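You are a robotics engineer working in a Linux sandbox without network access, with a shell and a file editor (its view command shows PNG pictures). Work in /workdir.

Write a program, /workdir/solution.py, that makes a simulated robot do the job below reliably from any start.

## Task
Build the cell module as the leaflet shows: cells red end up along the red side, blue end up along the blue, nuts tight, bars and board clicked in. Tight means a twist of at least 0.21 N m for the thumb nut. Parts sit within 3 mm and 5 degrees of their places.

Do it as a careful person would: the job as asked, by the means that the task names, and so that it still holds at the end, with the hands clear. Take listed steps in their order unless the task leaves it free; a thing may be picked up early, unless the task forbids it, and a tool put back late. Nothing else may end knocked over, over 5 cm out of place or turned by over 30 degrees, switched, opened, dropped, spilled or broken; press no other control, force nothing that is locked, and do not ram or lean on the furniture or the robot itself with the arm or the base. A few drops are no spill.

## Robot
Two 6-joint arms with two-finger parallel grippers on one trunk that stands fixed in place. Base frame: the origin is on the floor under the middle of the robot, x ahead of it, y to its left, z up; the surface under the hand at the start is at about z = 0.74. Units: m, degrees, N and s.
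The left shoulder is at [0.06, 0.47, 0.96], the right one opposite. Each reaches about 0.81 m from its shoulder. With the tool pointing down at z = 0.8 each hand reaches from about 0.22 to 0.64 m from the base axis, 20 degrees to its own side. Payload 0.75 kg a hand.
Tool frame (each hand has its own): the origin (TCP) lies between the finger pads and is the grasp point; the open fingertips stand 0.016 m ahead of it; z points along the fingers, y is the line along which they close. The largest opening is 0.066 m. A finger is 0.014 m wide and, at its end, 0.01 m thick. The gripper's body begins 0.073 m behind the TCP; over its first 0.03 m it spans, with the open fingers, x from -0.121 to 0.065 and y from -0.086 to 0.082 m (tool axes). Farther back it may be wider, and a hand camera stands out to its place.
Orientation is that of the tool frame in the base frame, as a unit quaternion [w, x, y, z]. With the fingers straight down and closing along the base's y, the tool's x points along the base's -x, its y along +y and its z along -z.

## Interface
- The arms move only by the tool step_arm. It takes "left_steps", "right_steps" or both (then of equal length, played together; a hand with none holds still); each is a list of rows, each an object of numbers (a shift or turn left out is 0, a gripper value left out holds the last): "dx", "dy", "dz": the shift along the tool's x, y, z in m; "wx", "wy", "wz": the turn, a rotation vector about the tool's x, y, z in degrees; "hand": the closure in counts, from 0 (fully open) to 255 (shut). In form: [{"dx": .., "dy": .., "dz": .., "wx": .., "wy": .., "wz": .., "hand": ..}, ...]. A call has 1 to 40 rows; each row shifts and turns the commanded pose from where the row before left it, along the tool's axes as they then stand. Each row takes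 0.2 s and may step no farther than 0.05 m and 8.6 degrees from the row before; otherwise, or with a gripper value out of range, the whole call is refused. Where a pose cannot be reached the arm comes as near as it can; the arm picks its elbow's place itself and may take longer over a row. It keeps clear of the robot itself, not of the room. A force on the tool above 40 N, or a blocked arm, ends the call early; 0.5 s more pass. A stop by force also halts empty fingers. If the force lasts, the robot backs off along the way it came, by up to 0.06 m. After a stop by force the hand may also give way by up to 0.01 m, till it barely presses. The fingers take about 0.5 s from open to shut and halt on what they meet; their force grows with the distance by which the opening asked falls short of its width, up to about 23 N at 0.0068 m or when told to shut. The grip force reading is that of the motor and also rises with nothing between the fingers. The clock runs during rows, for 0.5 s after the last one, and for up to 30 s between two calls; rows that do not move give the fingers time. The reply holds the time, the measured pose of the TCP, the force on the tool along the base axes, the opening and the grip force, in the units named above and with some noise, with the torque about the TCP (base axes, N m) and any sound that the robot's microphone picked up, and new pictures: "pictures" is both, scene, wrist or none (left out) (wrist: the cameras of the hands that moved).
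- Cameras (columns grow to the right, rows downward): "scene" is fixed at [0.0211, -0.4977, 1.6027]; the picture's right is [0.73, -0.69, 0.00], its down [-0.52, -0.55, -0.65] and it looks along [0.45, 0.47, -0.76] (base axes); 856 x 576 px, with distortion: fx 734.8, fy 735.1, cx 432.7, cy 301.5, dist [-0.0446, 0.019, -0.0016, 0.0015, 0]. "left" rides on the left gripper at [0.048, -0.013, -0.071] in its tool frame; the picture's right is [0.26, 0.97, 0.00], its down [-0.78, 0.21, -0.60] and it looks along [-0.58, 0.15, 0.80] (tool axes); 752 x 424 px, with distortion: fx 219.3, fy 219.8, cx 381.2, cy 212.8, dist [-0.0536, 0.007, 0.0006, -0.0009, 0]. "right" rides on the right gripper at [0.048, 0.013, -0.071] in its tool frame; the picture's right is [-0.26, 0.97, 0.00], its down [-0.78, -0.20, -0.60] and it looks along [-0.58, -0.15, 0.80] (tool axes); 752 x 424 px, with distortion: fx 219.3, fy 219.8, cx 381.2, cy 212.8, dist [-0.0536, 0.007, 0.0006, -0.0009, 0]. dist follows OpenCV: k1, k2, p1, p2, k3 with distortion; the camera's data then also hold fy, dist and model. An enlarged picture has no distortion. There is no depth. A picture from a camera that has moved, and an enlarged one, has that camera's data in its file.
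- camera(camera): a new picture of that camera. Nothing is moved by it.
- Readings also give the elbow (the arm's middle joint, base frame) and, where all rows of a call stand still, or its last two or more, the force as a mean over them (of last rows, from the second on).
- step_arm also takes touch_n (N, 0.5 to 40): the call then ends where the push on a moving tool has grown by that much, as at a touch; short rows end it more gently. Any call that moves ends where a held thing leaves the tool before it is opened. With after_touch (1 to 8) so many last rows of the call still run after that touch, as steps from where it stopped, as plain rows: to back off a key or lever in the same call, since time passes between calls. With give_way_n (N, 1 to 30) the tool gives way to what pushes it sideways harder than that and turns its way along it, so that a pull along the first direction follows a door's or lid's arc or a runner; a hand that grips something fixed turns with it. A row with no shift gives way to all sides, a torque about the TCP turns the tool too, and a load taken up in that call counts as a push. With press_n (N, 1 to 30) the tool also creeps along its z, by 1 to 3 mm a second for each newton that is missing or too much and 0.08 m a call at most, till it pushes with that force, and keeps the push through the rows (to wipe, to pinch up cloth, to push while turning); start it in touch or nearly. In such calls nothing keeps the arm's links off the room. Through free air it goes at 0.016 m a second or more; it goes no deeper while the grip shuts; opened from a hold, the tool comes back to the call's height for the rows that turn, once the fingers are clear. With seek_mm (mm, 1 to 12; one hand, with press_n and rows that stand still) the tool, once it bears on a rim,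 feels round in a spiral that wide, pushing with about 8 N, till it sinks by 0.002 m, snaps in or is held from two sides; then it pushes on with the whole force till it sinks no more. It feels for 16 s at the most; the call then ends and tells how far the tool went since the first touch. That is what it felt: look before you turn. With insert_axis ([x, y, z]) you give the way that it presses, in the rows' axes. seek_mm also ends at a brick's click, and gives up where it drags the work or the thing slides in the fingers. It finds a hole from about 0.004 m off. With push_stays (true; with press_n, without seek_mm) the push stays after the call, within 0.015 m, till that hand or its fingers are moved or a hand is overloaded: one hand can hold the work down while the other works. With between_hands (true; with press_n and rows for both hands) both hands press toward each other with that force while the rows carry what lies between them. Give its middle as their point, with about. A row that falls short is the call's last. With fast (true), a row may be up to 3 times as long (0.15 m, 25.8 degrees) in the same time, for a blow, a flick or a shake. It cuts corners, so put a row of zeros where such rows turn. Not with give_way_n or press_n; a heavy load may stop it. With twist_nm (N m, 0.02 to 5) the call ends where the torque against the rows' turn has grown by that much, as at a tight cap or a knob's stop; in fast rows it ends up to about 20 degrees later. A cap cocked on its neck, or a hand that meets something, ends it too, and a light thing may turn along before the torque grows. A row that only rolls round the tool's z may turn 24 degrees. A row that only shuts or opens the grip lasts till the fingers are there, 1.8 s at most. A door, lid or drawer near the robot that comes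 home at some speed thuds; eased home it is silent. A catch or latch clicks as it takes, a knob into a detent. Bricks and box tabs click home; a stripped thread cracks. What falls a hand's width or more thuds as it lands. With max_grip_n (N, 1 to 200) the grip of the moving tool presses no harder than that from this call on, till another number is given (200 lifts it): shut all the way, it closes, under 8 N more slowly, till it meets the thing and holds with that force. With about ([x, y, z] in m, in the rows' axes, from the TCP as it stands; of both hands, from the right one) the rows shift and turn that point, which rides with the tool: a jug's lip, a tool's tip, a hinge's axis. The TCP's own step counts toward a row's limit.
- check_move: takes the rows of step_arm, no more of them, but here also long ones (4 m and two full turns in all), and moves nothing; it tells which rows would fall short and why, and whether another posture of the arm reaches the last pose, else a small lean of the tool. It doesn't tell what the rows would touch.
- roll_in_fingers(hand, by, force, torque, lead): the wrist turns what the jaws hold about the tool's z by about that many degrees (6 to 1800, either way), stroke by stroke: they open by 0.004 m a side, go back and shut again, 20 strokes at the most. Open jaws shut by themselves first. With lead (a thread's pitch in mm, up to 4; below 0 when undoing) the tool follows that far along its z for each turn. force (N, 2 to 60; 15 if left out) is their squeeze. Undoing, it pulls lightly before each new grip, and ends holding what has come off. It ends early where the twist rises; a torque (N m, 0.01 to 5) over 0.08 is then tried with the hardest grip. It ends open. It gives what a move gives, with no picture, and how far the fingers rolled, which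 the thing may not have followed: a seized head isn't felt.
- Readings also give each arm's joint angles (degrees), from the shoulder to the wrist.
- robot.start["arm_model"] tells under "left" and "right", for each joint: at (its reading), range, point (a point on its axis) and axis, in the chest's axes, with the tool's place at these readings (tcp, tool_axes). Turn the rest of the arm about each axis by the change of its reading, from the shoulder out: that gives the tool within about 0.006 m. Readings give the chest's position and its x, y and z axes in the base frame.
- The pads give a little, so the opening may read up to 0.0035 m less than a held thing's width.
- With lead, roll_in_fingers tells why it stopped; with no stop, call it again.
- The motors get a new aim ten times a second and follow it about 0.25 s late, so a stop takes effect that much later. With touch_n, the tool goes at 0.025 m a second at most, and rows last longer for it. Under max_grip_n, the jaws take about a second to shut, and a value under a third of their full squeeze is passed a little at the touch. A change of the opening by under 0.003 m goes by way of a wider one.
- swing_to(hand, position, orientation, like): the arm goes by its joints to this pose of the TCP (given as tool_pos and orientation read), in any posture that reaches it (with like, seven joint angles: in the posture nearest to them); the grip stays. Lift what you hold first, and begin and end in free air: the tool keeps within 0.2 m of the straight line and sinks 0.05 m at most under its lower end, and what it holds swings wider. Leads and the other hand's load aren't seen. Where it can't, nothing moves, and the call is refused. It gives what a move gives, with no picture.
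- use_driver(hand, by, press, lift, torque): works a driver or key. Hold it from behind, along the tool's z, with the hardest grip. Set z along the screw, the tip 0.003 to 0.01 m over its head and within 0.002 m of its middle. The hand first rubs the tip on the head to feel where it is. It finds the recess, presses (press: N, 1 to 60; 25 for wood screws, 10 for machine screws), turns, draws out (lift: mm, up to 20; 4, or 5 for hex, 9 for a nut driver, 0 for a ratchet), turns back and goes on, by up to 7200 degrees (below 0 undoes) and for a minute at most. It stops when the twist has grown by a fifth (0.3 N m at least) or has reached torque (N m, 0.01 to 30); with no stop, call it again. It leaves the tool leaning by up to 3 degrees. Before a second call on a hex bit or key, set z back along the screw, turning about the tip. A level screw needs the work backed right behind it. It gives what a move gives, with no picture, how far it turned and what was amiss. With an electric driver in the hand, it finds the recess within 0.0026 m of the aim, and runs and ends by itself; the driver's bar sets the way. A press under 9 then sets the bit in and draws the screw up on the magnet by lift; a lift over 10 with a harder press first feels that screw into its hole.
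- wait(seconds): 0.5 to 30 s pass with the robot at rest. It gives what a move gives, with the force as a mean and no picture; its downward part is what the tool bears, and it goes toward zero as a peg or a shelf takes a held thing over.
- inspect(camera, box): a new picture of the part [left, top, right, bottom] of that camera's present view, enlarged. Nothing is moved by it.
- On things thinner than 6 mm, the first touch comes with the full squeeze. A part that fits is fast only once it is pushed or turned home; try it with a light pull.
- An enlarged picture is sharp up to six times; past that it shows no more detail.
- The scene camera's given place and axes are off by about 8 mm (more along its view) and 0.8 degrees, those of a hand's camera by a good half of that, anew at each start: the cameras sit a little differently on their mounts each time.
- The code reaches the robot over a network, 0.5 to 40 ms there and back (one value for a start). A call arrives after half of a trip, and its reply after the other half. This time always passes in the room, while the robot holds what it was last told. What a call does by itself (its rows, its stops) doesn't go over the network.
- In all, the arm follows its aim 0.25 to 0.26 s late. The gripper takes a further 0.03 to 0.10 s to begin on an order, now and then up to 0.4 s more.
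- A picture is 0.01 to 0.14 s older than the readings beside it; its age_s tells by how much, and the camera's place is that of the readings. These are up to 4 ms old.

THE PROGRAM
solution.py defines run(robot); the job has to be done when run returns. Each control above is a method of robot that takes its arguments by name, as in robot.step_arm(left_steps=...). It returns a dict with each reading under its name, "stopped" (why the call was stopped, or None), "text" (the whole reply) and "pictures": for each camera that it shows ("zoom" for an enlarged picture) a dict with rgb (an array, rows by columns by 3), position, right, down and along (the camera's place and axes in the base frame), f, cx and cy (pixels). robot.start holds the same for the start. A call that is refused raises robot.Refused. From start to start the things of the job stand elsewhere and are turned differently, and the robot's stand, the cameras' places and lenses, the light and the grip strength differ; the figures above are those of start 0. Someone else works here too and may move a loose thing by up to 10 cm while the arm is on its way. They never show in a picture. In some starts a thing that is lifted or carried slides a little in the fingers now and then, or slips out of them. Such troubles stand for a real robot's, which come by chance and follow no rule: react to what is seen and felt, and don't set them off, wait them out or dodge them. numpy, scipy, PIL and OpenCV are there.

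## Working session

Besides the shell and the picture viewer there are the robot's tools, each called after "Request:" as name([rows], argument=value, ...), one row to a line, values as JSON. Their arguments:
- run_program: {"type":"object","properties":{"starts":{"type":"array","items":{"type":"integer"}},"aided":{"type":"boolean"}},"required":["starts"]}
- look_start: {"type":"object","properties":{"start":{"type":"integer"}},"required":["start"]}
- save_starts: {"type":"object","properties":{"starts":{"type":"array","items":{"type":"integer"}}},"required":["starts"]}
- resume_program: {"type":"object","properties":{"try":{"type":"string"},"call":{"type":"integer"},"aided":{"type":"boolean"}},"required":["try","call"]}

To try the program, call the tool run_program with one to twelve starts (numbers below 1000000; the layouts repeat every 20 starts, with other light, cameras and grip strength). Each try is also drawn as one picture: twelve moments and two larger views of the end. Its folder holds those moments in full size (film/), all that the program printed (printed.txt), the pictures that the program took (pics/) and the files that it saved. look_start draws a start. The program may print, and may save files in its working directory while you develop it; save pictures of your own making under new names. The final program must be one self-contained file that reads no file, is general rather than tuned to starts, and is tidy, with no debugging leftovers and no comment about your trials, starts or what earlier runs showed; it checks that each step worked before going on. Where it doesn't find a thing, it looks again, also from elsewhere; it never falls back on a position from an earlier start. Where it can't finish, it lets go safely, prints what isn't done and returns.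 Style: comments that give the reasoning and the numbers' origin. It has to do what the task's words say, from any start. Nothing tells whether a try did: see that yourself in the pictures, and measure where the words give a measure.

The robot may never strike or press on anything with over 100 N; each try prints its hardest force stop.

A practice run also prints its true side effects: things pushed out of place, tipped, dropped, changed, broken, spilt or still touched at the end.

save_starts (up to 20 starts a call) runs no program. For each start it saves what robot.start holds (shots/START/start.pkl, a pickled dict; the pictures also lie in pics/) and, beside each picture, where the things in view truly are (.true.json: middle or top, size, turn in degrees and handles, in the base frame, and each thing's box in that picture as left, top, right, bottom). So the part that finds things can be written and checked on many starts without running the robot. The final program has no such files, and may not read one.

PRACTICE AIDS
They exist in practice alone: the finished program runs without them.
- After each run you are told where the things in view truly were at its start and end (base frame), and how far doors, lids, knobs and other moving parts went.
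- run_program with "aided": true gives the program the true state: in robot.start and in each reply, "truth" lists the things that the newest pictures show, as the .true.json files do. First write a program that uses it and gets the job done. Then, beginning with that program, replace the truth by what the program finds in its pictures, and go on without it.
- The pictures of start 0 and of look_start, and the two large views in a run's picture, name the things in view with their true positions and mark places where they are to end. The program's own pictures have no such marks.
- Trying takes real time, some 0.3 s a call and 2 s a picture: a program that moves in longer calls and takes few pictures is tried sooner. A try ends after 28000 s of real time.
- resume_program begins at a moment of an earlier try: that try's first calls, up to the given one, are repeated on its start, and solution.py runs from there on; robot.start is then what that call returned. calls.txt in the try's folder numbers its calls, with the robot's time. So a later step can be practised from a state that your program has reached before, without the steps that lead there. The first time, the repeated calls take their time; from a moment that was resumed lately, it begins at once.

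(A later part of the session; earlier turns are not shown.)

```bash
cd /workdir && cat src/p2_shapes.py src/p5_map.py
```

```text
# ---------------------------------------------------------------- shapes of the parts

WOOD, RED, BLUE, GOLD, GREEN, PAD, BLACK, SLATE, GREY, METAL, WHITE, COPPER, DOT, HIDDEN, BORE = range(15)


class Shape:
    """A part as boxes (colour, x0, x1, y0, y1, z0, z1), upright cylinders (colour, x, y, r, z0, z1)
    and bores (x, y, r, z0, z1) through them, all given in mm, with its origin under its middle."""

    def __init__(self, boxes=(), cylinders=(), bores=()):
        boxes = np.array(boxes, float).reshape(-1, 7)
        cylinders = np.array(cylinders, float).reshape(-1, 6)
        self.colours = np.r_[boxes[:, 0], cylinders[:, 0]].astype(int)
        self.low = np.minimum(boxes[:, 1::2], boxes[:, 2::2]) * MM
        self.high = np.maximum(boxes[:, 1::2], boxes[:, 2::2]) * MM
        self.cylinders = cylinders[:, 1:] * MM
        self.bores = np.array(bores, float).reshape(-1, 5) * MM
        self.points, self.tangents, self.tints = self._edges()
        self.skin = self.edges_from((1, 0.3, 0))[0]
        self.middle = (self.points.min(0) + self.points.max(0)) / 2
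        self.radius = norm(self.points - self.middle, axis=1).max() + MM

    def _edges(self):
        """Points some 3 mm apart on all edges, with their tangents and their pieces' colours."""
        points, tangents, tints = [], [], []
        for low, high, colour in zip(self.low, self.high, self.colours):
            for axis in range(3):
                n = int(np.clip((high[axis] - low[axis]) / (3 * MM), 2, 24))
                for ends in itertools.product((low, high), repeat=2):
                    p = np.empty((n, 3))
                    p[:, axis] = low[axis] + (high[axis] - low[axis]) * (np.arange(n) + 0.5) / n
                    for k in (0, 1):
                        p[:, (axis + 1 + k) % 3] = ends[k][(axis + 1 + k) % 3]
                    points.append(p)
                    tangents.append(np.tile(EYE[axis], (n, 1)))
                    tints += [colour] * n
        colours = [*self.colours[len(self.low):], *[METAL] * len(self.bores)]
        for (x, y, r, z0, z1), colour in zip(np.r_[self.cylinders, self.bores], colours):
            a = np.linspace(0, 2 * np.pi, 28 if r > 8 * MM else 12, endpoint=False) + 0.1
            for z in (z0, z1) if z1 - z0 > 0.5 * MM else (z1,):
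                points.append(np.c_[x + r * np.cos(a), y + r * np.sin(a), z + 0 * a])
                tangents.append(np.c_[-np.sin(a), np.cos(a), 0 * a])
                tints += [colour] * len(a)
        return np.concatenate(points), np.concatenate(tangents), np.array(tints)

    def edges_from(self, eye):
        """Points and tangents on the fixed edges and on the cylinders' outlines as seen from eye."""
        points, tangents = [self.points], [self.tangents]
        for x, y, r, z0, z1 in self.cylinders:
            away = np.hypot(eye[0] - x, eye[1] - y)
            n = int((z1 - z0) / (2.5 * MM))
            if n and away > 1.05 * r:
                z = z0 + (z1 - z0) * (np.arange(n) + 0.5) / n
                for side in (-1, 1):
                    a = np.arctan2(eye[1] - y, eye[0] - x) + side * np.arccos(r / away)
                    points.append(np.c_[x + r * np.cos(a) + 0 * z, y + r * np.sin(a) + 0 * z, z])
                    tangents.append(np.tile(UP, (n, 1)))
        return np.concatenate(points), np.concatenate(tangents)

    @staticmethod
    def _span_in_cylinders(rows, eye, rays):
        ox, oy = eye[0] - rows[:, 0], eye[1] - rows[:, 1]
        a = rays[:, :1] ** 2 + rays[:, 1:2] ** 2
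        b = rays[:, :1] * ox + rays[:, 1:2] * oy
        root = np.sqrt(np.maximum(b * b - a * (ox * ox + oy * oy - rows[:, 2] ** 2), 0))
        t0, t1 = (rows[:, 3] - eye[2]) / rays[:, 2:], (rows[:, 4] - eye[2]) / rays[:, 2:]
        return (np.maximum((-b - root) / a, np.minimum(t0, t1)),
                np.minimum((-b + root) / a, np.maximum(t0, t1)))

    def cast(self, eye, rays):
        """Distance (inf for a miss) and colour of the first surface along each unit ray."""
        rays = np.where(np.abs(rays) < 1e-7, 1e-7, rays)
        enter, leave = self._span_in_cylinders(self.cylinders, eye, rays)
        if len(self.low):
            t0, t1 = (self.low - eye) / rays[:, None], (self.high - eye) / rays[:, None]
            enter = np.c_[np.minimum(t0, t1).max(2), enter]
            leave = np.c_[np.maximum(t0, t1).min(2), leave]
        for start, end in zip(*(t.T for t in self._span_in_cylinders(self.bores, eye, rays))):
            k = np.flatnonzero(end > start)
            inside = (enter[k] > start[k, None] - 1e-6) & (enter[k] < end[k, None])
            enter[k] = np.where(inside, end[k, None], enter[k])
        enter[(enter > leave - 1e-7) | (enter < 0)] = np.inf
        nearest = enter.argmin(1)
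        return enter[np.arange(len(rays)), nearest], self.colours[nearest]

    def distance(self, points):
        """How far each point lies outside the part (bores count as solid)."""
        p = points[:, None]
        c = self.cylinders
        to_boxes = norm(np.maximum(np.maximum(self.low - p, p - self.high), 0), axis=2)
        to_cylinders = np.hypot(np.maximum(norm(p[..., :2] - c[:, :2], axis=2) - c[:, 2], 0),
                                np.maximum(np.maximum(c[:, 3] - p[..., 2], p[..., 2] - c[:, 4]), 0))
        return np.c_[to_boxes, to_cylinders].min(1)


SIDES = (-1, 1)
POLES = ((-1, RED), (1, BLUE))
# In mm from the module's middle: the cells' sockets, the studs and the bars' frames; and the spacing of
# the dots on the strip's back.
SOCKETS_X, SOCKETS_Y, STUDS_X, FRAMES_Y, DOT_PITCH = (-39, -13, 13, 39), 24, 70, 27.5, 13.33


def bar_shape(colour):
    """Upright faces of copper mirror what is near: the bar's sole the table, and its post the knob."""
    return Shape([(WOOD, -50, 50, -7, 7, 0, 3), (colour, -50, 50, -7, 7, 3, 10.3)],
                 [(colour, 0, 0, 6.4, 10.3, 24.8), (HIDDEN, 0, 0, 2.9, 24.8, 30.5), (COPPER, 0, 0, 2.9, 30.5, 30.6)])


# All sizes are measured on enlarged pictures of the parts. The holders have their red side at -y.
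SHAPES = {
    "holder": Shape(
        [(METAL, -85, 85, -45, 45, 0, 5.7)]
        + [(BLACK, -52, 52, s * 10.4, s * 38, 5.7, 18.8) for s in SIDES]
        + [(BLACK, s * 50.5, s * 56, -10.4, 10.4, 5.7, 18.8) for s in SIDES]
        + [(c, -52, 52, s * 38, s * 44.5, 5.7, 18.8) for s, c in POLES],
        [(METAL, s * STUDS_X, 0, 3.9, 5.7, 96) for s in SIDES],
        [(x, s * SOCKETS_Y, 11, 5.7, 18.8) for s in SIDES for x in SOCKETS_X]),
    "top": Shape(
        [(WHITE, -57.6, 57.6, -38.8, 38.8, 8, 12.9), (HIDDEN, -52, 52, -37.3, 37.3, 0, 8),
         (WHITE, -82, 82, -14, 14, 8, 12.9), (WHITE, -25, 25, -6.8, 6.8, 12.9, 31.6),
         (HIDDEN, -20.8, 20.8, -2.2, 2.2, 31.6, 31.7)]
        + [(c, -53.4, 53.4, s * y, s * (y + 3), 12.9, 17.7) for s, c in POLES for y in (17, 35)]
        + [(c, t * 50.4, t * 53.4, s * 20, s * 35, 12.9, 17.7) for s, c in POLES for t in SIDES],
        [], [(s * STUDS_X, 0, 4.5, 8, 12.9) for s in SIDES]),
    "rack": Shape([(SLATE, -100, 100, -55, 55, 0, 21.7)], [],
                  [(x, s * 27.5, 11.7, 5, 21.7) for x in (-75, -25, 25, 75) for s in SIDES]),
    # An A3 card; it is known by the plan of the module that is printed at its lower right.
    "leaflet": Shape(
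        [(HIDDEN, -210, 210, 0, 299, -3, 0), (WHITE, 12, 186, 4, 84, 0, 0.05), (GREY, 34, 164, 10, 77, 0, 0.1),
         (RED, 60, 138.5, 11, 30, 0, 0.2), (BLUE, 60, 138.5, 57, 76, 0, 0.2)],
        [(GOLD, x, 43.5, 12, 0, 0.2) for x in (46.8, 151.8)]),
    # The strip's bevels and upright faces mirror what is near: the pads, and lower down the table.
    "strip": Shape(
        [(WOOD, -50, 50, -10, 10, 0, 18), (HIDDEN, -50, 50, -10, 10, 18, 43), (METAL, -49, 49, -9, 9, 43, 44)]
        + [(PAD, -48, 48, s * 10, s * 12.4, 18, 39.8) for s in SIDES],
        [(DOT, i * DOT_PITCH, 0, 3.4, 44, 44.1) for i in range(-3, 4)]),
    "red bar": bar_shape(RED),
    "blue bar": bar_shape(BLUE),
    "board": Shape([(GREEN, -20, 20, -2, 2, 0, 35.3), (HIDDEN, -8, 8, -3.6, 3.6, 17.5, 30.5)]),
    "stand": Shape([(SLATE, -34, 34, -20, 20, 0, 4.9)]
                   + [(SLATE, -26, 26, s * 2.5, s * 8, 4.9, 15) for s in SIDES]
                   + [(SLATE, s * 20.5, s * 26, -2.5, 2.5, 4.9, 15) for s in SIDES]),
    "nut": Shape([], [(GOLD, 0, 0, 15.2, 5.4, 18.4), (GOLD, 0, 0, 8.6, 0, 5.4),
                      (BORE, 0, 0, 4.4, 18.4, 18.5), (BORE, 0, 0, 4.4, -0.1, 0)]),
    "cell": Shape([], [(BLUE, 0, 0, 10.35, 0.3, 13.2), (GREY, 0, 0, 10.35, 13.2, 56.5), (RED, 0, 0, 10.35, 56.5, 69.7),
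                       (METAL, 0, 0, 4.6, 69.7, 69.8), (METAL, 0, 0, 7, 0.2, 0.3)]),
}
# From nearby, a cell's bare chamfers show as well.
CLOSE_UPS = {"cell": Shape([], [
    (BLUE, 0, 0, 10.45, 1, 13.2), (GREY, 0, 0, 10.45, 13.2, 56.5), (RED, 0, 0, 10.45, 56.5, 69),
    (GREY, 0, 0, 10.4, 0.8, 69.2), (GREY, 0, 0, 9.85, 0.3, 69.7),
    (BLUE, 0, 0, 9.2, 0, 0.3), (GREY, 0, 0, 7, -0.1, 0), (RED, 0, 0, 9.2, 69.7, 70), (GREY, 0, 0, 4.6, 70, 70.1)])}
# A face that lies upwards shows its own colours. The board's chip and the strip's band of bare metal
# tell their two edges apart; the strip's edges are those of its pad, whatever the metal round it mirrors.
FALLEN = {
    "board": Shape([(GREEN, -20, 20, -2, 2, 0, 35.3), (SLATE, -8, 8, -3.6, 3.6, 17.5, 30.5),
                    (HIDDEN, -17.5, 17.5, -2.1, 2.1, -0.1, 8)]),
    "strip": Shape([(WOOD, -50, 50, -10, 10, 0, 44), (HIDDEN, -49, 49, -10.1, 10.1, 0.5, 13),
                    (METAL, -46, 46, -10.2, 10.2, 1.5, 12.5)]
                   + [(PAD, -48, 48, s * 10, s * 12, 16, 40) for s in SIDES]),
}
# Rows of like features also fit one place along.
PITCHES = {"strip": DOT_PITCH * MM}
LONG = ("holder", "top", "strip", "red bar", "blue bar")
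COUNTS = {kind: {"cell": 8, "nut": 2}.get(kind, 1) for kind in SHAPES}
ROUND = ("cell", "nut")
HOUSINGS = ("rack", "stand")
CARRIED = ("strip", "cell", "top", "nut", "red bar", "blue bar", "board")
CELL_LENGTH = 70 * MM
RACK_FLOOR = 5 * MM
# Stand-ins for the room behind a part that is held up, and for the rack or stand round a part's foot.
BACKDROP = Shape([(GREY, -900, 900, -900, 900, 0, 1)])
COLLAR = Shape([(SLATE, -30, 30, -15, 15, 0, 15)])


def shape_of(kind, where):
    return FALLEN[kind] if kind in FALLEN and abs(where[2, 1]) > 0.6 else SHAPES[kind]


def lying(rotation, height):
    return pose(rotation, (0, 0, height * MM))


# The ways a part can rest on the table, the one in which it is laid out first, each with the colour
# that gives it away and a point (mm, in the part's frame) where that colour shows from above.
RESTS = {
    "leaflet": [(lying(rx(60 * DEG), 2), BLUE, (99, 66, 0))],
    "holder": [(shift(), RED, (0, -41, 19))],
    "top": [(shift(), RED, (0, -36, 18))],
    "rack": [(shift(), SLATE, (0, 0, 22))],
    "strip": [(shift(), PAD, (0, 11, 36)), (lying(rx(90 * DEG), 12), PAD, (0, 12, 28))],
    "red bar": [(shift(), RED, (25, 0, 10)), (lying(rx(90 * DEG), 7), RED, (25, 7, 7))],
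    "blue bar": [(shift(), BLUE, (25, 0, 10)), (lying(rx(90 * DEG), 7), BLUE, (25, 7, 7))],
    "board": [(lying(EYE, 6), GREEN, (14, 0, 33)), (lying(rx(90 * DEG), 3.5), GREEN, (14, 2, 18))],
    "nut": [(shift(), GOLD, (0, 0, 18)), (lying(rx(180 * DEG), 18.5), GOLD, (0, 0, 5)),
            (lying(rx(90 * DEG), 15.2), GOLD, (0, 14, 12))],
    "cell": [(shift(), RED, (0, 0, 68)), (lying(rx(180 * DEG), 70), BLUE, (0, 0, 2)),
             (lying(rx(90 * DEG), 10.5), RED, (0, 8, 63))],
}


# ---------------------------------------------------------------- the map

class Body:
    """Anything that the map places: a pose in its parent's frame, with slots for that pose's error."""

    def __init__(self, parent, local):
        self.parent, self.local, self.slots = parent, local, None

    @property
    def pose(self):
        return self.local if self.parent is None else self.parent.pose @ self.local

    def correct(self, error):
        self.local = nudged(self.local, error)

    def leverage(self):
        """The nudge of this body for an error in each slot of the map."""
        rows, axes = np.zeros((6, Map.SLOTS)), EYE
        if self.parent is not None:
            above = self.parent.pose
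            rows, axes = carry(self.pose[:3, 3] - above[:3, 3]) @ self.parent.leverage(), above[:3, :3]
        rows[:, self.slots] = both(axes)
        return rows


class Chain(Body):
    """An arm. Its tool is not where the motors say: each joint is off by a fixed angle and by one
    that grows with the load on it, and the shoulder stands a little shifted and tilted."""

    # The task gives 2 to 6 degrees for the sum of them at the tool.
    DOUBT = spread(*[1.3 * DEG] * 3, *[2.5 * DEG] * 3, *[6 * MM] * 3, *[0.7 * DEG] * 2, 0.02, 0.02, 0.1, 0.1)

    def __init__(self, shoulder):
        super().__init__(None, np.eye(4))
        self.shoulder, self.errors, self.q = shoulder, np.zeros(15), np.zeros(6)

    def foot(self):
        return pose(turn([*self.errors[9:11], 0]), self.shoulder + self.errors[6:9])

    @staticmethod
    def load(q):
        """The lever of the hand's weight about the four joints that can bear it."""
        links = frames(q)
        return jacobian(links, apply(links[5], (-0.015, 0, 0)))[2, 1:5]

    def offsets(self, q):
        return self.errors[:6] + np.r_[0, self.errors[11:] * self.load(q), 0]

    def tool_at(self, q):
        return self.foot() @ frames(q + self.offsets(q))[-1]

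    def angles_for(self, tool):
        q = angles(inv(self.foot()) @ tool)
        return None if np.isnan(q).any() else q - self.offsets(q - self.errors[:6])

    def place(self, q):
        self.q, self.local = q, self.tool_at(q)

    def correct(self, error):
        self.errors = self.errors + error
        self.place(self.q)

    def leverage(self):
        foot, point = self.foot(), self.local[:3, 3]
        joints = jacobian([foot @ m for m in frames(self.q + self.offsets(self.q))], point)
        rows = np.zeros((6, Map.SLOTS))
        rows[:, self.slots] = np.c_[joints, carry(point - foot[:3, 3])[:, :5], joints[:, 1:5] * self.load(self.q)]
        return rows


class Part(Body, Solid):
    def __init__(self, kind, where):
        super().__init__(None, where)
        self.kind, self.sightings = kind, 0

    @property
    def shape(self):
        return shape_of(self.kind, self.pose)

    @property
    def base(self):
        """A seated top hides the holder, and stands in for it."""
        return self.parent if self.kind == "top" and isinstance(self.parent, Part) else self

    def snapshot(self):
        return Solid(self.shape, self.pose)


def flat_doubt(sideways, turned):
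    """The doubt of a part that rests on something level."""
    return spread(sideways, sideways, 0.2 * MM, 0.1 * DEG, 0.1 * DEG, turned)


# The doubt of a first guess at a part in one of its rests, and at one that may lie at any slant.
LEVEL, SLANTED = flat_doubt(5 * MM, 4 * DEG), spread(5 * MM, 5 * MM, 8 * MM, *[10 * DEG] * 3)
# How far two pictures of one part disagree on its place, since the arm has moved in between.
< truncated lines 300-430 >
...osen(part, flat_doubt(0.01, 3 * DEG), keep=0)
            rows = part.leverage()
        elif part.base.parent is None and (new or shifted or self.surprise(rows, information, evidence) > 25):
            self.loosen(part.base, flat_doubt(0.02, 10 * DEG))
        self.absorb(rows, information, evidence)
        view.pose, part.sightings = view.camera.pose, part.sightings + 1
        return THERE

    @staticmethod
    def best_fit(view, part, shape, doubt, others):
        """A long part's long edges fit anywhere along it, and a row of like features fits one place along;
        so where the first fit leaves doubt, shifts along the part are tried as well. Also tells if one won."""
        best = outline, *_ = *fit(view, Solid(shape, part.pose), doubt, others), False
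        if part.kind not in LONG or part.base.parent is not None or outline.agreement() < 0.3:
            return best
        slips = [s * PITCHES[part.kind] for s in SIDES if part.kind in PITCHES and outline.agreement() < 0.95]
        if outline.crosswise.sum() > 5 and outline.agreement(outline.crosswise) < 0.4:
            slips += [s * slip * MM for slip in range(5, 31, 5) for s in SIDES]
        needed = outline.agreement() + (0.05 if part.kind in PITCHES else 0.12)
        for along in map(shift, slips):
            rival, information, evidence = fit(view, Solid(shape, part.pose @ along), doubt + flat_doubt(2 * MM, 0),
                                               others, guess=outline.solid.pose @ along)
            if (len(rival.points) > 0.7 * len(outline.points) and rival.agreement() > needed
                    and rival.crosswise.sum() > 5 and rival.agreement(rival.crosswise) > 0.6):
                best = rival, information, evidence + information @ gap(part.pose @ along, part.pose), True
                needed = rival.agreement()
                Map.report_slide(part, along, outline, rival)  # dev
        return best

    def seek(self, view, part, slide):
        """Look for a member of the module up to about twice slide from where the map has it, and
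        take the rest of the module along. Returns whether it was found."""
        base, basis = part.base, root(flat_doubt(slide, 5 * slide))
        home, x = base.local, align(view, part.snapshot(), basis, self.solids(but=[part]))
        base.local = nudged(part.pose, basis @ x) @ inv(part.pose) @ home
        self.loosen(base, flat_doubt(9 * MM, 3 * DEG))
        found = self.locate(view, part) == THERE
        if not found:
            base.local = home
        return found

    def bare(self, view, solid):
        """Whether the picture shows nothing but table where a solid would stand, and 10 mm round it."""
        steps = np.arange(-0.1, 0.1, 3 * MM)
        points = np.stack(np.meshgrid(solid.middle[0] + steps, solid.middle[1] + steps, TABLE), -1).reshape(-1, 3)
        points = points[solid.distance(points) < 0.01]
        hidden = first_hits(self.solids(), view.eye, unit(points - view.eye))[0] < np.inf
        points = points[view.sees(points) & ~hidden]
        share = (view.rate(points, WOOD, 2) > 0.25).mean() if len(points) else 1
        self.report_bare(share, len(points))
        return share > 0.75

    def report_bare(self, *args):
        pass

    def report(self, *args):
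        pass

    def uncertainty(self, view, part):
        """The spread of a part's place on the table, as the camera sees it."""
        rows = self.between(part, view.camera)[:2]
        return np.sqrt(np.trace(rows @ self.doubt @ rows.T))

    def template(self, kind, way, towards):
        """Swatches of a resting part, for the nearest of a few directions from which it may be seen."""
        key = (kind, way, *towards)
        if key not in self.templates:
            rest = ways_to_lie(kind)[way][0]
            solid = Solid(shape_of(kind, rest), rest)
            eye = solid.middle + 0.4 * rz(towards[0] * 30 * DEG) @ ry(towards[1] * 15 * DEG) @ UP
            # A cell may stand in the rack, and the board in its stand, which hide their feet.
            housed = way == 0 and kind in ("cell", "board")
            cover = [Solid(COLLAR, shift())] if housed else []
            self.templates[key] = Swatches(solid, cover, eye, 36 if kind == "rack" else 16, ground=not housed)
        return self.templates[key]

    def guesses(self, view, kind, way=0, near=None):
        """Scores and poses, the best first, at which the picture has the colours of a part that the map lacks."""
        rest, colour, key = ways_to_lie(kind)[way]
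        key, slanted = apply(rest, np.array(key) * MM), way >= len(RESTS[kind])
        upright = kind in ROUND and abs(rest[2, 2]) > 0.99
        step = (8 if kind == "rack" else 2 if upright else 4) * MM
        spots = np.stack(np.meshgrid(*(np.arange(a, b, step) for a, b in self.AREA.T), TABLE + key[2]), -1)
        spots = spots[view.sees(spots) & (near is None or norm((spots - near)[..., :2], axis=-1) < 0.07)]
        if slanted:
            spots = np.concatenate([spots, self.piled(spots)])
        blur = min(step, 3 * MM) * 0.8 * view.f / (view.eye[2] - TABLE)
        spots = spots[view.rate(spots, colour, blur) > 0.45]
        depth, behind = first_hits(self.solids(), view.eye, unit(spots - view.eye))
        spots = spots[(depth > norm(spots - view.eye, axis=1) + 4 * MM) & (behind != colour) & (behind != HIDDEN)]
        to = unit(view.eye - spots)
        bins = np.rint(np.c_[np.arctan2(to[:, 1], to[:, 0]) / (30 * DEG), np.arccos(to[:, 2]) / (15 * DEG)])
        found = []
        for azimuth, slant in np.unique(bins, axis=0):
            here = spots[(bins == (azimuth, slant)).all(1)]
            for yaw in np.arange(0, 360, 360 if upright else 12 if slanted else 6):
                swatches, axes = self.template(kind, way, (round(azimuth - yaw / 30) % 12, slant)), rz(yaw * DEG)
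                if colour not in swatches.colours:
                    continue
                points = here[:, None] + (swatches.points - key) @ axes.T
                rates = view.rate(points, swatches.colours, blur)
                # A slanted part leans on another, so round it may be anything but its own colour.
                if slanted:
                    rates = np.where(swatches.colours == WOOD, 1 - view.rate(points, colour, 1), rates)
                scores = swatches.score(rates)
                found += [(scores[i], pose(axes, here[i] - axes @ key) @ rest)
                          for i in np.argsort(-scores)[:400 if upright else 4] if scores[i] > 0.45]
        kept, known = [], [part for part in self.parts() if part.kind not in HOUSINGS]
        for score, where in sorted(found, key=first, reverse=True):
            middle = apply(where, SHAPES[kind].middle)
            if all(norm(middle - other) > 0.018 or where[:3, 2] @ axis < 0 for other, axis in kept):
                kept.append((middle, where[:3, 2]))
                where = where if slanted else self.raised(kind, where, view)
                if all(part.distance(apply(where, [SHAPES[kind].middle]))[0] > 4 * MM for part in known):
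                    yield score, where

    def piled(self, spots):
        """Those of the spots that have a part under them, raised by its height there."""
        sky = np.array([0.5, 0, 50.0])
        rays = unit(spots - sky)
        depth = first_hits([p for p in self.parts() if p.kind != "leaflet"], sky, rays)[0]
        under = depth < np.inf
        return spots[under] + np.outer(sky[2] + rays[under, 2] * depth[under] - TABLE, UP)

    def judge(self, views, kind, where, doubt):
        """Fit a guess to each picture in turn, and then to each again. Returns how well its edges and
        colours then agree on average (2 at best), and where it has got to."""
        others, scores, slanted = self.solids(), [], doubt is SLANTED
        for view in views * min(len(views), 2):
            solid = Solid(shape_of(kind, where), where)
            outline, information, evidence = fit(view, solid, doubt + BETWEEN_VIEWS, others)
            softer = inv(np.eye(6) + information @ BETWEEN_VIEWS)
            doubt = doubt @ inv(np.eye(6) + softer @ information @ doubt)
            where = nudged(where, doubt @ softer @ evidence)
            shown = len(outline.points) >= FEWEST_EDGES
            scores.append(outline.agreement() + Swatches(solid, others, view.eye, 30).merit(view) if shown else 1.1)
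        solid = Solid(solid.shape, where)
        sunk = max(TABLE - 4 * MM - apply(where, solid.shape.points)[:, 2].min(), 0)
        # A fit may slide onto a part that the map has already, or into the rack.
        buried = any(other.distance(solid.middle[None])[0] < MM for other in others)
        # What seems to lean on the leaflet is printed on it.
        buried |= slanted and clearance(solid, self.parts("leaflet")) < 0.01
        # A slant is freer to fit than a rest, and unlikely with nothing to lean on, or upside down.
        handicap = slanted * (0.05 + 15 * clearance(solid, others) + 0.3 * (where[2, 2] < -0.9))
        return np.mean(scores[-len(views):]) - 40 * sunk - buried - handicap, where

    def best_guess(self, views, kind, near=None):
        """Score, pose and doubt of the likeliest way for a part to lie that may lie anyhow. Guesses are
        short-listed by their colours, then by their edges in one picture, and last by all the pictures."""
        rests, best = len(RESTS[kind]), (0, None, None)
        for ways, doubt in ((range(rests), LEVEL), (range(rests, len(ways_to_lie(kind))), SLANTED)):
            for view in views if best[0] < 1.8 else ():
                listed = [guess for way in ways for guess in itertools.islice(self.guesses(view, kind, way, near), 3)]
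                for pictures, count in (([view], 20), ([view] + [v for v in views if v is not view], 3))[:len(views)]:
                    listed = sorted(listed, key=first, reverse=True)[:count]
                    listed = [self.judge(pictures, kind, where, doubt) for _, where in listed]
                best = max([best] + [(score, where, doubt) for score, where in listed], key=first)
                [Map.report_guess(*g, doubt is SLANTED) for g in listed]  # dev
        Map.report_ranked(kind, len(views))  # dev
        return best

    def enter(self, view, kind, where, doubt):
        """Add a part that was placed through a camera, and so shares that camera's errors on the table."""
        part = self.add(Part(kind, where), doubt)
        part.score = 1
        ray = where[:3, 3] - view.eye
        onto = np.zeros((6, 6))
        onto[:3, :3], onto[5, 5] = EYE - np.outer(ray, UP) / ray[2], 1
        self.derive(part, onto @ carry(ray) @ view.camera.leverage(), doubt)
        return part

    def discover(self, view, kind, unsettled):
        """Add the parts of this kind that the picture shows as they are laid out, and that the map lacks."""
        failures = 0
        for _, where in self.guesses(view, kind):
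            middle = apply(where, [SHAPES[kind].middle])
            if any(p.distance(middle)[0] < (0.04 if p in unsettled else 4 * MM) for p in self.parts(kind)
                   if kind not in HOUSINGS):
                continue
            new = [self.enter(view, kind, where, LEVEL)]
            if kind == "board" and self.lacks("stand"):
                new.append(self.add(Part("stand", shift(z=-6 * MM)), flat_doubt(MM, DEG)))
                new[1].parent = new[0]
            if self.locate(view, new[0], new=True) == THERE:
                for stand in new[1:]:
                    self.rebase(stand, None)
            else:
                failures += 1
                for part in new:
                    self.remove(part)
            if failures == 5 or not self.lacks(kind):
                break

    def lacks(self, kind):
        return COUNTS[kind] - len(self.parts(kind))

    def rebase(self, part, parent):
        """Let a part ride with another parent, staying where it is and as well known as it is."""
        rows, where = part.leverage(), part.pose
        if parent is not None:
            rows = both(parent.pose[:3, :3].T) @ self.between(part, parent)
            where = inv(parent.pose) @ where
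        part.parent, part.local = parent, where
        self.derive(part, rows, 0)

    def derive(self, part, rows, own):
        """Set a part's errors to follow from the map's by these rows, with a doubt of its own on top."""
        cross = rows @ self.doubt
        self.doubt[part.slots], self.doubt[:, part.slots] = cross, cross.T
        self.doubt[np.ix_(part.slots, part.slots)] = own + cross @ rows.T

    def raised(self, kind, where, view):
        """A cell that stands in the rack stands on its floor."""
        for rack in self.parts("rack") if kind == "cell" else ():
            if rack.distance(where[None, :3, 3])[0] < 2 * MM:
                ray = apply(where, (0, 0, CELL_LENGTH)) - view.eye
                return shift(*ray * RACK_FLOOR / ray[2]) @ where
        return where

    def study(self, view):
        """Check the known parts against a picture, large and unlike ones first, drop the loose ones
        that are gone, and add new ones."""
        self.verdicts = verdicts = {}
        tried = {}
        for part in 2 * self.parts():
            unsure = self.uncertainty(view, part)
            # While the camera is unsure by a good part of the cells' spacing, one could pass for another.
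            vague = unsure > 0.012 and part.kind in ("cell", "stand")
            if not (vague or verdicts.get(part) == THERE or unsure > 0.6 * tried.get(part, np.inf)):
                verdicts[part], tried[part] = self.locate(view, part), unsure
        known = self.parts()
        unsettled = [part for part in known if self.uncertainty(view, part) > 0.008]
        # A part that doesn't fit stands aside, so that it can be found anew if it was shifted or misread.
        self.suspects = [part for part in known if verdicts.get(part) in (GONE, DOUBTFUL) and part.parent is None
                         and not any(other.parent is part for other in known)
                         and (part.kind not in ROUND or part not in unsettled)][:8]
        for kind in RESTS:
            if self.lacks(kind) and kind not in self.tumbled:
                self.discover(view, kind, unsettled)
            # The parts that are printed on the leaflet must not be taken for real ones.
            if kind == "leaflet" and self.lacks(kind):
                self.suspects = [part for part in self.suspects if part.kind != kind]
        new = [part for part in self.parts() if part not in known]
        while self.suspects:
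            part = self.suspects.pop()
            replaced = any(p.kind == part.kind and norm(p.middle - part.middle) < 0.02 for p in new)
            if replaced or self.lacks(part.kind) < 0:
                self.remove(part)
            elif verdicts[part] == GONE and part not in unsettled:
                self.forget(part)
```

```bash
cd /workdir && sed -n 295,526p src/p9_job.py
```

```text
            rooms = []
            for move in np.outer((0.02, 0.04, 0.06, 0.08), rz(angle)[:, 0]):
                rooms.append(clearance(Solid(part.shape, shift(*move) @ part.pose), others, 0.03))
                end = part.middle + move
                if rooms[-1] < room or end[0] < min(part.middle[0], self.brink):
                    break
                if len(rooms) > 1 and rooms[1] > 0:
                    far = norm((end - self.nearest_arm(end).shoulder)[:2])
                    yield 80 * max(far - 0.5, 0) + 80 * max(abs(end[1]) - 0.45, 0) - 200 * np.mean(rooms), move

    def rake(self, part):
        """Where no grasp is to be had, put the shut fingertips down behind a part and push it along."""
        solids, skin, best = self.world.solids(), apply(part.pose, part.shape.skin), (np.inf,)
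        for gain, move in sorted(self.rakings(part), key=first):
            for back, rise in itertools.product((0.016, 0.028, 0.044), (1.5 * MM, 7 * MM, 17 * MM)):
                level = max(skin[:, 2].min(), TABLE) + rise
                if gain + 100 * back < best[0] - 2 and level < skin[:, 2].max() - 2 * MM:
                    start = part.middle + (((skin - part.middle) @ unit(move)).min() - back) * unit(move)
                    station, stroke = Station("point", shift(*start[:2], level), solids), move + back * unit(move)
                    cost, arm, grasp = choose(self.arms, [station])
                    if cost < np.inf:
                        tool = station.best(arm, grasp)[1]
                        hand = Solid(hand_shape(0), shift(*stroke) @ tool)
                        cost += arm.strain(hand.pose) if clearance(hand, self.world.solids(but=[part])) else np.inf
                        best = min(best, (gain + 100 * back + cost / 2, arm, tool, stroke), key=first)
        if best[0] == np.inf:
            raise Trouble(f"the {part.kind} lies where no hand can get at it")
        _, arm, tool, stroke = best
        way = inv(part.pose) @ tool
        self.note("shove", part.kind, arm.side, tool[2, 2], part.middle, tool[:3, 3], stroke)
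        arm.travel(tool, 0.09, hand=WIDEST)
        self.approach(arm, part, way, 4 * MM)
        arm.descend(part.pose @ way, 0.008, 0.09, hand=0)
        arm.descend(part.pose @ way, 0, 0.008, pace=0.004)
        arm.glide(shift(*stroke) @ part.pose @ way, pace=0.004, free=False)
        arm.descend(shift(*-0.01 * unit(stroke)) @ arm.tool.pose, 0.04, 0, pace=0.006)
        part.local = shift(*stroke / 2) @ part.local

    def lay_aside(self, arm, target=None):
        """Put the held part down: upright if it can stand and the hand can manage that, else on its side,
        and at the worst as it hangs in the fingers. It goes within reach of the hand that will bring it to
        its seat or, where it has to be turned over for that, of the other."""
        part, hanging = arm.held, pose(DOWN) @ arm.held.local
        rests = [rest for rest, _, _ in RESTS[part.kind][part.kind == "board":]]
        rests.append(shift(z=max(-apply(hanging, part.shape.points)[:, 2].min(), 0.018)) @ hanging)
        seater = target and choose(self.arms, [target])[1]
        for rest in rests:
            heirs = [seater if rest[2, 2] * target.where[2, 2] > 0.9 else seater.other] if seater else self.arms
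            spots = {spot: least([arm], [spot], arm.grasp) + 2 * min(least(heirs, [spot]), 20)
                     + 20 * min(norm(spot.where[:3, 3] - heir.shoulder) for heir in heirs)
                     for spot in self.spots(part, rest)}
            for spot in sorted(spots, key=spots.get):
                if spot.best(arm, arm.grasp)[0] < np.inf:
                    self.set_down(arm, spot)
                    # Let go as it hung, it will have toppled.
                    if rest is rests[-1] and part in self.world.parts():
                        self.lose(part)
                    return
        raise Trouble(f"there is no room to put the {part.kind} down")

    def hand_over(self, giver, grasp, offer, way):
        """Turn a part over: the other hand takes it from another side."""
        taker, part = giver.other, giver.held
        way, opening = giver.grasp.local @ way, min(grasp.width + 0.012, WIDEST)
        giver.travel(offer, 0)
        self.loosen_held(giver, MM, 2 * DEG)
        self.spot_held(giver, giver)
        if giver.slid():
            return
        taker.parked = False
        taker.swing(part.pose @ way @ shift(z=-STANDOFF), hand=WIDEST)
        # A cell may swing far between the pads, so it has to be seen; other parts are held more squarely.
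        giver.offering, seen = True, part.kind != "cell"
        try:
            for back, last in ((0.04, False), (0.01, True)):
                seen |= self.spot_held(taker, giver)
                if giver.slid() or last and not seen:
                    raise Trouble(f"the {part.kind} didn't hang as it should in the other hand")
                taker.glide(part.pose @ way @ shift(z=-back), pace=0.008, hand=opening)
            taker.glide(part.pose @ way, pace=0.004)
            self.close_on(taker, part, grasp, opening)
        finally:
            # Whichever hand is left without the part draws back, before the other moves.
            giver.offering, giver.fumbled, idle = False, not taker.held, giver if taker.held else taker
            idle.held = None
            idle.grip(idle.opening + 0.009)
            idle.glide(idle.tool.pose @ shift(z=-0.05), pace=0.01, free=False)
            idle.park()

    def insert(self, arm, seat, station):
        """Steer the held part into its seat by sight; where it lands on the rim, lift it and aim anew."""
        part, planned, allowance, too_deep = arm.held, arm.held.local, np.zeros(2), False
        local = inv(self.holder.pose) @ station.best(arm, arm.grasp)[1] @ planned

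        def aim(aside=0):
            return self.holder.pose @ shift(*allowance + aside) @ local @ inv(part.local)

        def misfit():
            offset = gap(part.pose @ inv(seat.rest), self.holder.pose @ local @ inv(seat.rest))
            return both(self.holder.pose[:3, :3].T) @ offset

        # A cell is lined up above the others, and keeps 3 mm off the last one and off the strip's pad.
        cell, low = seat.kind == "cell", seat.depth + 0.014
        aside = 3 * MM * cell * np.array([1, np.sign(seat.local[1, 3])])
        heights = (CELL_LENGTH + 0.022, CELL_LENGTH + 0.007, low) if cell else (seat.depth + 0.04, low)
        arm.travel(aim(aside), heights[0])
        self.loosen_held(arm, MM, 2 * DEG)
        self.watch(arm)
        self.check_module(arm)
        if arm.slid(planned):
            return
        for start, to in itertools.pairwise(heights):
            arm.descend(aim(aside), to, start)
        for attempt in range(7):
            self.watch(arm)
            # A push on the rim may swing the part between the pads; then it has to be taken up afresh.
            astray = self.world.verdicts.get(part) in (GONE, DOUBTFUL) or arm.slid(planned)
            if attempt == 6 or attempt and astray or too_deep:
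                arm.fumbled = True
                raise Trouble(f"the {seat.kind} wouldn't go in")
            arm.descend(aim(), seat.depth + 6 * MM, low, pace=0.004)
            self.note("above", misfit())
            self.misfit = misfit
            snaps = arm.snaps
            height = arm.sink(aim(), seat.force, seat.depth)
            self.misfit = None
            self.note("sunk", misfit(), arm.snaps - snaps)
            if arm.snaps > snaps:
                break
            arm.relax()
            self.world.loosen(self.holder, flat_doubt(MM, 0.7 * DEG))
            self.loosen_held(arm, 0.7 * MM, 2 * DEG)
            self.watch(arm)
            self.note("seen", misfit())
            too_deep = misfit()[2] < -5 * MM
            if not too_deep and misfit()[2] < min(3 * MM, seat.depth / 3):
                break
            # Friction makes the hand stray the same way in each descent.
            allowance[:] = np.clip(allowance - 0.3 * misfit()[:2], -1.5 * MM, 1.5 * MM)
            arm.descend(aim(), low + 0.01, height, pace=0.004)
            arm.descend(aim(), low, low + 0.01, pace=0.004)
        seat.part = self.let_go(arm, self.holder, local, spread(*[0.5 * MM] * 3, DEG, DEG, 0.5 * DEG))
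        arm.descend(arm.tool.pose, 0.035, 0, pace=0.008)
        self.look(arm)
        self.note("left", misfit(), "verdict", self.world.verdicts.get(part), self.snaps())
        self.confirm(arm, seat)

    def confirm(self, arm, seat):
        """A part that the last picture doesn't show in its seat is looked for there from other sides,
        and counts as lost if that seat is seen to be empty."""
        part, verdicts = seat.part, [self.world.verdicts.get(seat.part, UNSEEN)]
        for roll in (0, 70, -70):
            if THERE not in verdicts and self.look_at(arm, part.middle, 0.33, roll):
                self.look(arm)
                self.check_module(arm)
                verdicts.append(self.world.verdicts.get(part, UNSEEN))
        if THERE not in verdicts and GONE in verdicts:
            self.lose(part)
            seat.part = None
            raise Trouble(f"the {seat.kind} didn't stay in its seat")

    def lose(self, part):
        """Give up a part's place; it will be searched for, lying in any way."""
        self.world.tumbled.add(part.kind)
        self.world.forget(part)

    def press(self, seat):
        """Press a part home with fingers that hold nothing; a hand that grips it easily tears the catch open."""
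        part = seat.part
        station = Station(CLICKING[seat.kind], part.pose, self.world.solids(but=[part]), seating=True)
        cost, arm, grasp = choose(self.arms, [station])
        if cost == np.inf:
            raise Trouble(f"no hand can press on the {seat.kind}")
        way = inv(part.pose) @ station.best(arm, grasp)[1]
        arm.travel(part.pose @ way, 0.04, hand=WIDEST)
        self.look(arm)
        self.check_module(arm)
        arm.descend(part.pose @ way, 0.008, 0.04, pace=0.006, hand=grasp.width)
        # With nothing in the fingers to swing, the push can be half as hard again.
        arm.sink(part.pose @ way, 1.5 * seat.force)
        arm.descend(arm.tool.pose, 0.035, 0, pace=0.006)
        self.note("pressed", seat.kind, arm.side, grasp.tilt, grasp.width, self.snaps())

    # ------------------------------------------------------------ the nuts

    def loosen_module(self, pivot, slide, spin):
        """The module stands loose on the table, so a hand on a stud may slide it, or spin it about that stud."""
        lever = carry(self.holder.pose[:3, 3] - pivot)
        self.world.loosen(self.holder, lever @ spread(slide, slide, 0, 0, 0, spin) @ lever.T)

    def draw_near(self, seat):
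        """A nut needs an upright hand. Where neither reaches so far, pull the module nearer by that stud."""
        def pinch():
            return apply(self.holder.pose, (seat.local[0, 3], 0, 0.095))

        arm = min(self.arms, key=lambda arm: norm((pinch() - arm.chain.foot()[:3, 3])[:2]))
        away = (pinch() - arm.chain.foot()[:3, 3]) * (1, 1, 0)
        # An upright hand reaches 0.59 m at the studs' height, and works well up to 0.02 m short of that.
        if norm(away) < 0.578:
            return
        for tilt in np.arange(8, 41, 4) * DEG:
            way = hand_pose((0, 0, 0), np.arctan2(away[1], away[0]), tilt) @ shift(*-PINCH)
            if arm.strain(shift(*pinch()) @ way) < 1:
                break
        arm.travel(shift(*pinch()) @ way, 0.06, hand=0.045)
        self.look(arm)
        arm.descend(shift(*pinch()) @ way, 0, 0.06, pace=0.008)
        arm.grip(0)
        before = apply(arm.tool.pose, PINCH)
        arm.glide(shift(*-(norm(away) - 0.565) * unit(away)) @ arm.tool.pose, pace=0.003, free=False)
        arm.relax()
        # The module's drag pulls the soft arm aside, so it counts where the hand got to.
        moved = (apply(arm.tool.pose, PINCH) - before) * (1, 1, 0)
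        self.holder.correct(np.r_[moved, 0, 0, 0])
        self.loosen_module(pinch(), 5 * MM, 0.3 * DEG * norm(moved) / MM)
        self.note("drawn", arm.opening, moved)
        arm.grip(0.045)
        arm.descend(arm.tool.pose, 0.09, 0)
        self.look(arm)

    def slack(self, nut):
        """How far a nut still stands over the top."""
        return nut.local[2, 3] - DECK * MM

    def screw(self, seat, leave=None):
        """Turn a nut down till it leaves no more than so much slack or, without that, till it is tight."""
        self.draw_near(seat)
        nut, grasp = seat.part, grasps("nut")[0]
        cost, arm, _ = choose(self.arms, [Station("nut", nut.pose, [], seating=True)], grasp)
        if cost == np.inf:
            raise Trouble("no hand can stand upright over a nut")
```

```bash
cd /workdir && sed -n 112,250p src/p5_map.py; cat dev/sheet.py; tail -220 runs/034_start314/calls.txt | head -30; ls runs/034_start314/pics | tail -5
```

```text
            seen = Swatches(solid, [], solid.middle + 0.4 * UP, 40)
            colour = max((colour for _, colour, _ in RESTS[kind]), key=list(seen.colours).count)
            points = apply(inv(solid.pose), seen.points[seen.colours == colour]) / MM
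            if len(points):
                ways.append((solid.pose, colour, points[norm(points - points.mean(0), axis=1).argmin()]))
    return ways


class Map:
    """One Kalman filter over both arms' errors, the cameras' mounts and the poses of all parts,
    so that every picture both calibrates the arm and places the parts that it shows."""

    # 27 unknowns for each arm and 6 for each of 19 things, with room for a few guesses on trial.
    SLOTS = 240
    # The corners (x, y) of the part of the table that is searched: its near edge, and a little over arm's length.
    AREA = np.array([[0.2, -0.64], [0.84, 0.64]])

    def __init__(self):
        self.doubt = np.zeros((self.SLOTS, self.SLOTS))
        self.bodies, self.suspects, self.templates, self.verdicts = [], [], {}, {}
        # The kinds of which a part has been dropped or can't be found, and may lie anyhow.
        self.tumbled, self.lost = set(), []

    def add(self, body, doubt):
        taken = [slot for b in self.bodies for slot in b.slots]
        body.slots = np.setdiff1d(np.arange(self.SLOTS), taken)[:len(doubt)]
        self.bodies.append(body)
        self.loosen(body, doubt, keep=0)
        return body

    def remove(self, body):
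        self.bodies.remove(body)

    def forget(self, part):
        """Drop a part that isn't where it was; that place remains the first one to search."""
        part.local, part.parent = part.pose, None
        self.lost.append(part)
        self.remove(part)

    def loosen(self, body, doubt, keep=1.0):
        """Add to a body's doubt, keeping only a share of its old errors."""
        self.doubt[body.slots] *= keep
        self.doubt[:, body.slots] *= keep
        self.doubt[np.ix_(body.slots, body.slots)] += doubt

    def attach(self, part, parent, local, doubt):
        part.parent, part.local = parent, local
        self.loosen(part, doubt, keep=0)

    def parts(self, kind=None):
        found = [b for b in self.bodies if isinstance(b, Part) and kind in (None, b.kind) and b not in self.suspects]
        return sorted(found, key=lambda part: list(SHAPES).index(part.kind))

    def solids(self, but=()):
        return [part.snapshot() for part in self.parts() if part not in but]

    def between(self, body, camera):
        """Leverage on the pose of a body as a camera sees it."""
        return body.leverage() - carry(body.pose[:3, 3] - camera.pose[:3, 3]) @ camera.leverage()

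    def surprise(self, rows, information, evidence):
        """The square of how many spreads the map would have to move for this evidence."""
        doubt = rows @ self.doubt @ rows.T
        pull = np.linalg.solve(np.eye(len(rows)) + information @ doubt, evidence)
        return pull @ doubt @ pull

    def absorb(self, rows, information, evidence):
        """The filter's update, in a form that allows for directions about which a picture tells nothing."""
        cross = self.doubt @ rows.T
        gain = cross @ inv(np.eye(len(rows)) + information @ rows @ cross)
        error = gain @ evidence
        self.doubt -= gain @ information @ cross.T
        self.doubt = (self.doubt + self.doubt.T) / 2
        for body in self.bodies:
            body.correct(error[body.slots])

    def locate(self, view, part, new=False, strict=False):
        """Fit one part to the picture and learn from it, if enough of its edges and colours agree.
        Says whether it is THERE, GONE, DOUBTFUL or, with too little of it in view, UNSEEN."""
        solid, rows = part.snapshot(), self.between(part, view.camera)
        others = view.backdrop or self.solids(but=[part])
        if view.scale(solid.middle) > 1.4 / MM:
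            solid.shape = CLOSE_UPS.get(part.kind, part.shape)
        marks = apply(solid.pose, solid.shape.points[solid.shape.tints != HIDDEN][::3])
        screens = [p for p in self.parts() if p is not part and p.kind not in HOUSINGS]
        clear = first_hits(screens, view.eye, unit(marks - view.eye))[0] > norm(marks - view.eye, axis=1)
        shown = (view.sees(marks) & clear).mean()
        if shown < (0.15 if not new else 0.6 if solid.shape.radius > 0.08 else 0.75):
            return UNSEEN
        doubt = rows @ self.doubt @ rows.T + spread(*[0.5 * MM] * 3, *[0.3 * DEG] * 3)
        outline, information, evidence, shifted = self.best_fit(view, part, solid.shape, doubt, others)
        if len(outline.points) < FEWEST_EDGES:
            return UNSEEN
        solid = outline.solid
        if new and any(p.distance(solid.middle[None])[0] < 4 * MM for p in screens):
            return UNSEEN
        agreement, merit = outline.agreement(), Swatches(solid, others, view.eye, 30).merit(view)
        self.report(view, part, outline, agreement, shown, merit)
        # A part in its place agrees in some 0.8 of its edges and colours, and a wrong fit in under half.
        # The less was known of its place, the more a chance fit has to be guarded against.
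        strict = strict or new or self.uncertainty(view, part) > 0.012
        # A cell is often first seen among others, which spoils its colours; other parts lie on bare table.
        needed = 0.68 if new and part.kind != "cell" else 0.55 if strict else 0.35
        # Held up in the air, the strip mirrors the room, so its edges alone have to tell.
        if view.backdrop and part.kind == "strip" and agreement > 0.75:
            needed = 0
        if agreement + max(merit - 0.75, 0) < (0.75 if strict else 0.6) or merit < needed:
            return UNSEEN if shown < 0.5 else GONE if agreement < 0.35 and merit < 0.4 else DOUBTFUL
        # The shapes are right to about 0.15 mm, which limits how well their size tells their distance.
        ray = solid.middle - view.eye
        blur = spread(*[0.1 * MM] * 3, *[0.15 * MM / solid.shape.radius] * 3)
        blur[:3, :3] += np.outer(ray, ray) * (0.2 * MM / solid.shape.radius) ** 2
        softer = inv(np.eye(6) + information @ blur)
        information, evidence = softer @ information, softer @ evidence
        # A first guess at a part's place, or a place that it has left (by five spreads), says nothing
        # about the arm; nor does the leaflet, whose print and lean are known only roughly.
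        if part.kind == "leaflet":
            self.loosen(part, flat_doubt(0.01, 3 * DEG), keep=0)
            rows = part.leverage()
        elif part.base.parent is None and (new or shifted or self.surprise(rows, information, evidence) > 25):
            self.loosen(part.base, flat_doubt(0.02, 10 * DEG))
        self.absorb(rows, information, evidence)
        view.pose, part.sightings = view.camera.pose, part.sightings + 1
        return THERE

    @staticmethod
    def best_fit(view, part, shape, doubt, others):
        """A long part's long edges fit anywhere along it, and a row of like features fits one place along;
        so where the first fit leaves doubt, shifts along the part are tried as well. Also tells if one won."""
        best = outline, *_ = *fit(view, Solid(shape, part.pose), doubt, others), False
        if part.kind not in LONG or part.base.parent is not None or outline.agreement() < 0.3:
            return best
        slips = [s * PITCHES[part.kind] for s in SIDES if part.kind in PITCHES and outline.agreement() < 0.95]
        if outline.crosswise.sum() > 5 and outline.agreement(outline.crosswise) < 0.4:
            slips += [s * slip * MM for slip in range(5, 31, 5) for s in SIDES]
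        needed = outline.agreement() + (0.05 if part.kind in PITCHES else 0.12)
        for along in map(shift, slips):
            rival, information, evidence = fit(view, Solid(shape, part.pose @ along), doubt + flat_doubt(2 * MM, 0),
                                               others, guess=outline.solid.pose @ along)
import sys,cv2,numpy as np
run=sys.argv[1];t=[]
for a in sys.argv[2:]:
    s,ns=a.split(':')
    for n in ns.split(','):
        im=cv2.imread(f'/workdir/runs/{run}_start{s}/pics/{int(n):03d}_zoom.png');im=cv2.resize(im,(456,257),interpolation=cv2.INTER_AREA)
        cv2.putText(im,f'{s} #{n}',(5,18),0,.6,(0,255,255),2);t.append(im)
while len(t)%3:t.append(t[0]*0)
cv2.imwrite('/workdir/v/a.png',np.vstack([np.hstack(t[i:i+3]) for i in range(0,len(t),3)]))
1087 1997.6 s step_arm
1088 1997.7 s inspect
1089 2002.0 s step_arm
1090 2002.7 s step_arm
1091 2002.8 s inspect
1092 2021.4 s step_arm
1093 2021.4 s inspect
1094 2029.1 s step_arm
1095 2029.9 s step_arm
1096 2029.9 s inspect
1097 2033.5 s step_arm
1098 2034.3 s step_arm
1099 2034.3 s inspect
1100 2038.7 s step_arm
1101 2039.4 s step_arm
1102 2039.4 s inspect
1103 2056.3 s step_arm
1104 2056.3 s inspect
1105 2065.2 s step_arm
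1106 2065.2 s inspect
1107 2074.3 s step_arm
1108 2081.2 s step_arm
1109 2081.2 s inspect
1110 2085.1 s step_arm
1111 2085.1 s inspect
1112 2091.0 s step_arm
1113 2091.0 s inspect
1114 2094.6 s step_arm
1115 2094.7 s inspect
1116 2098.8 s step_arm
995_zoom.png
997_zoom.json
997_zoom.png
999_zoom.json
999_zoom.png
```

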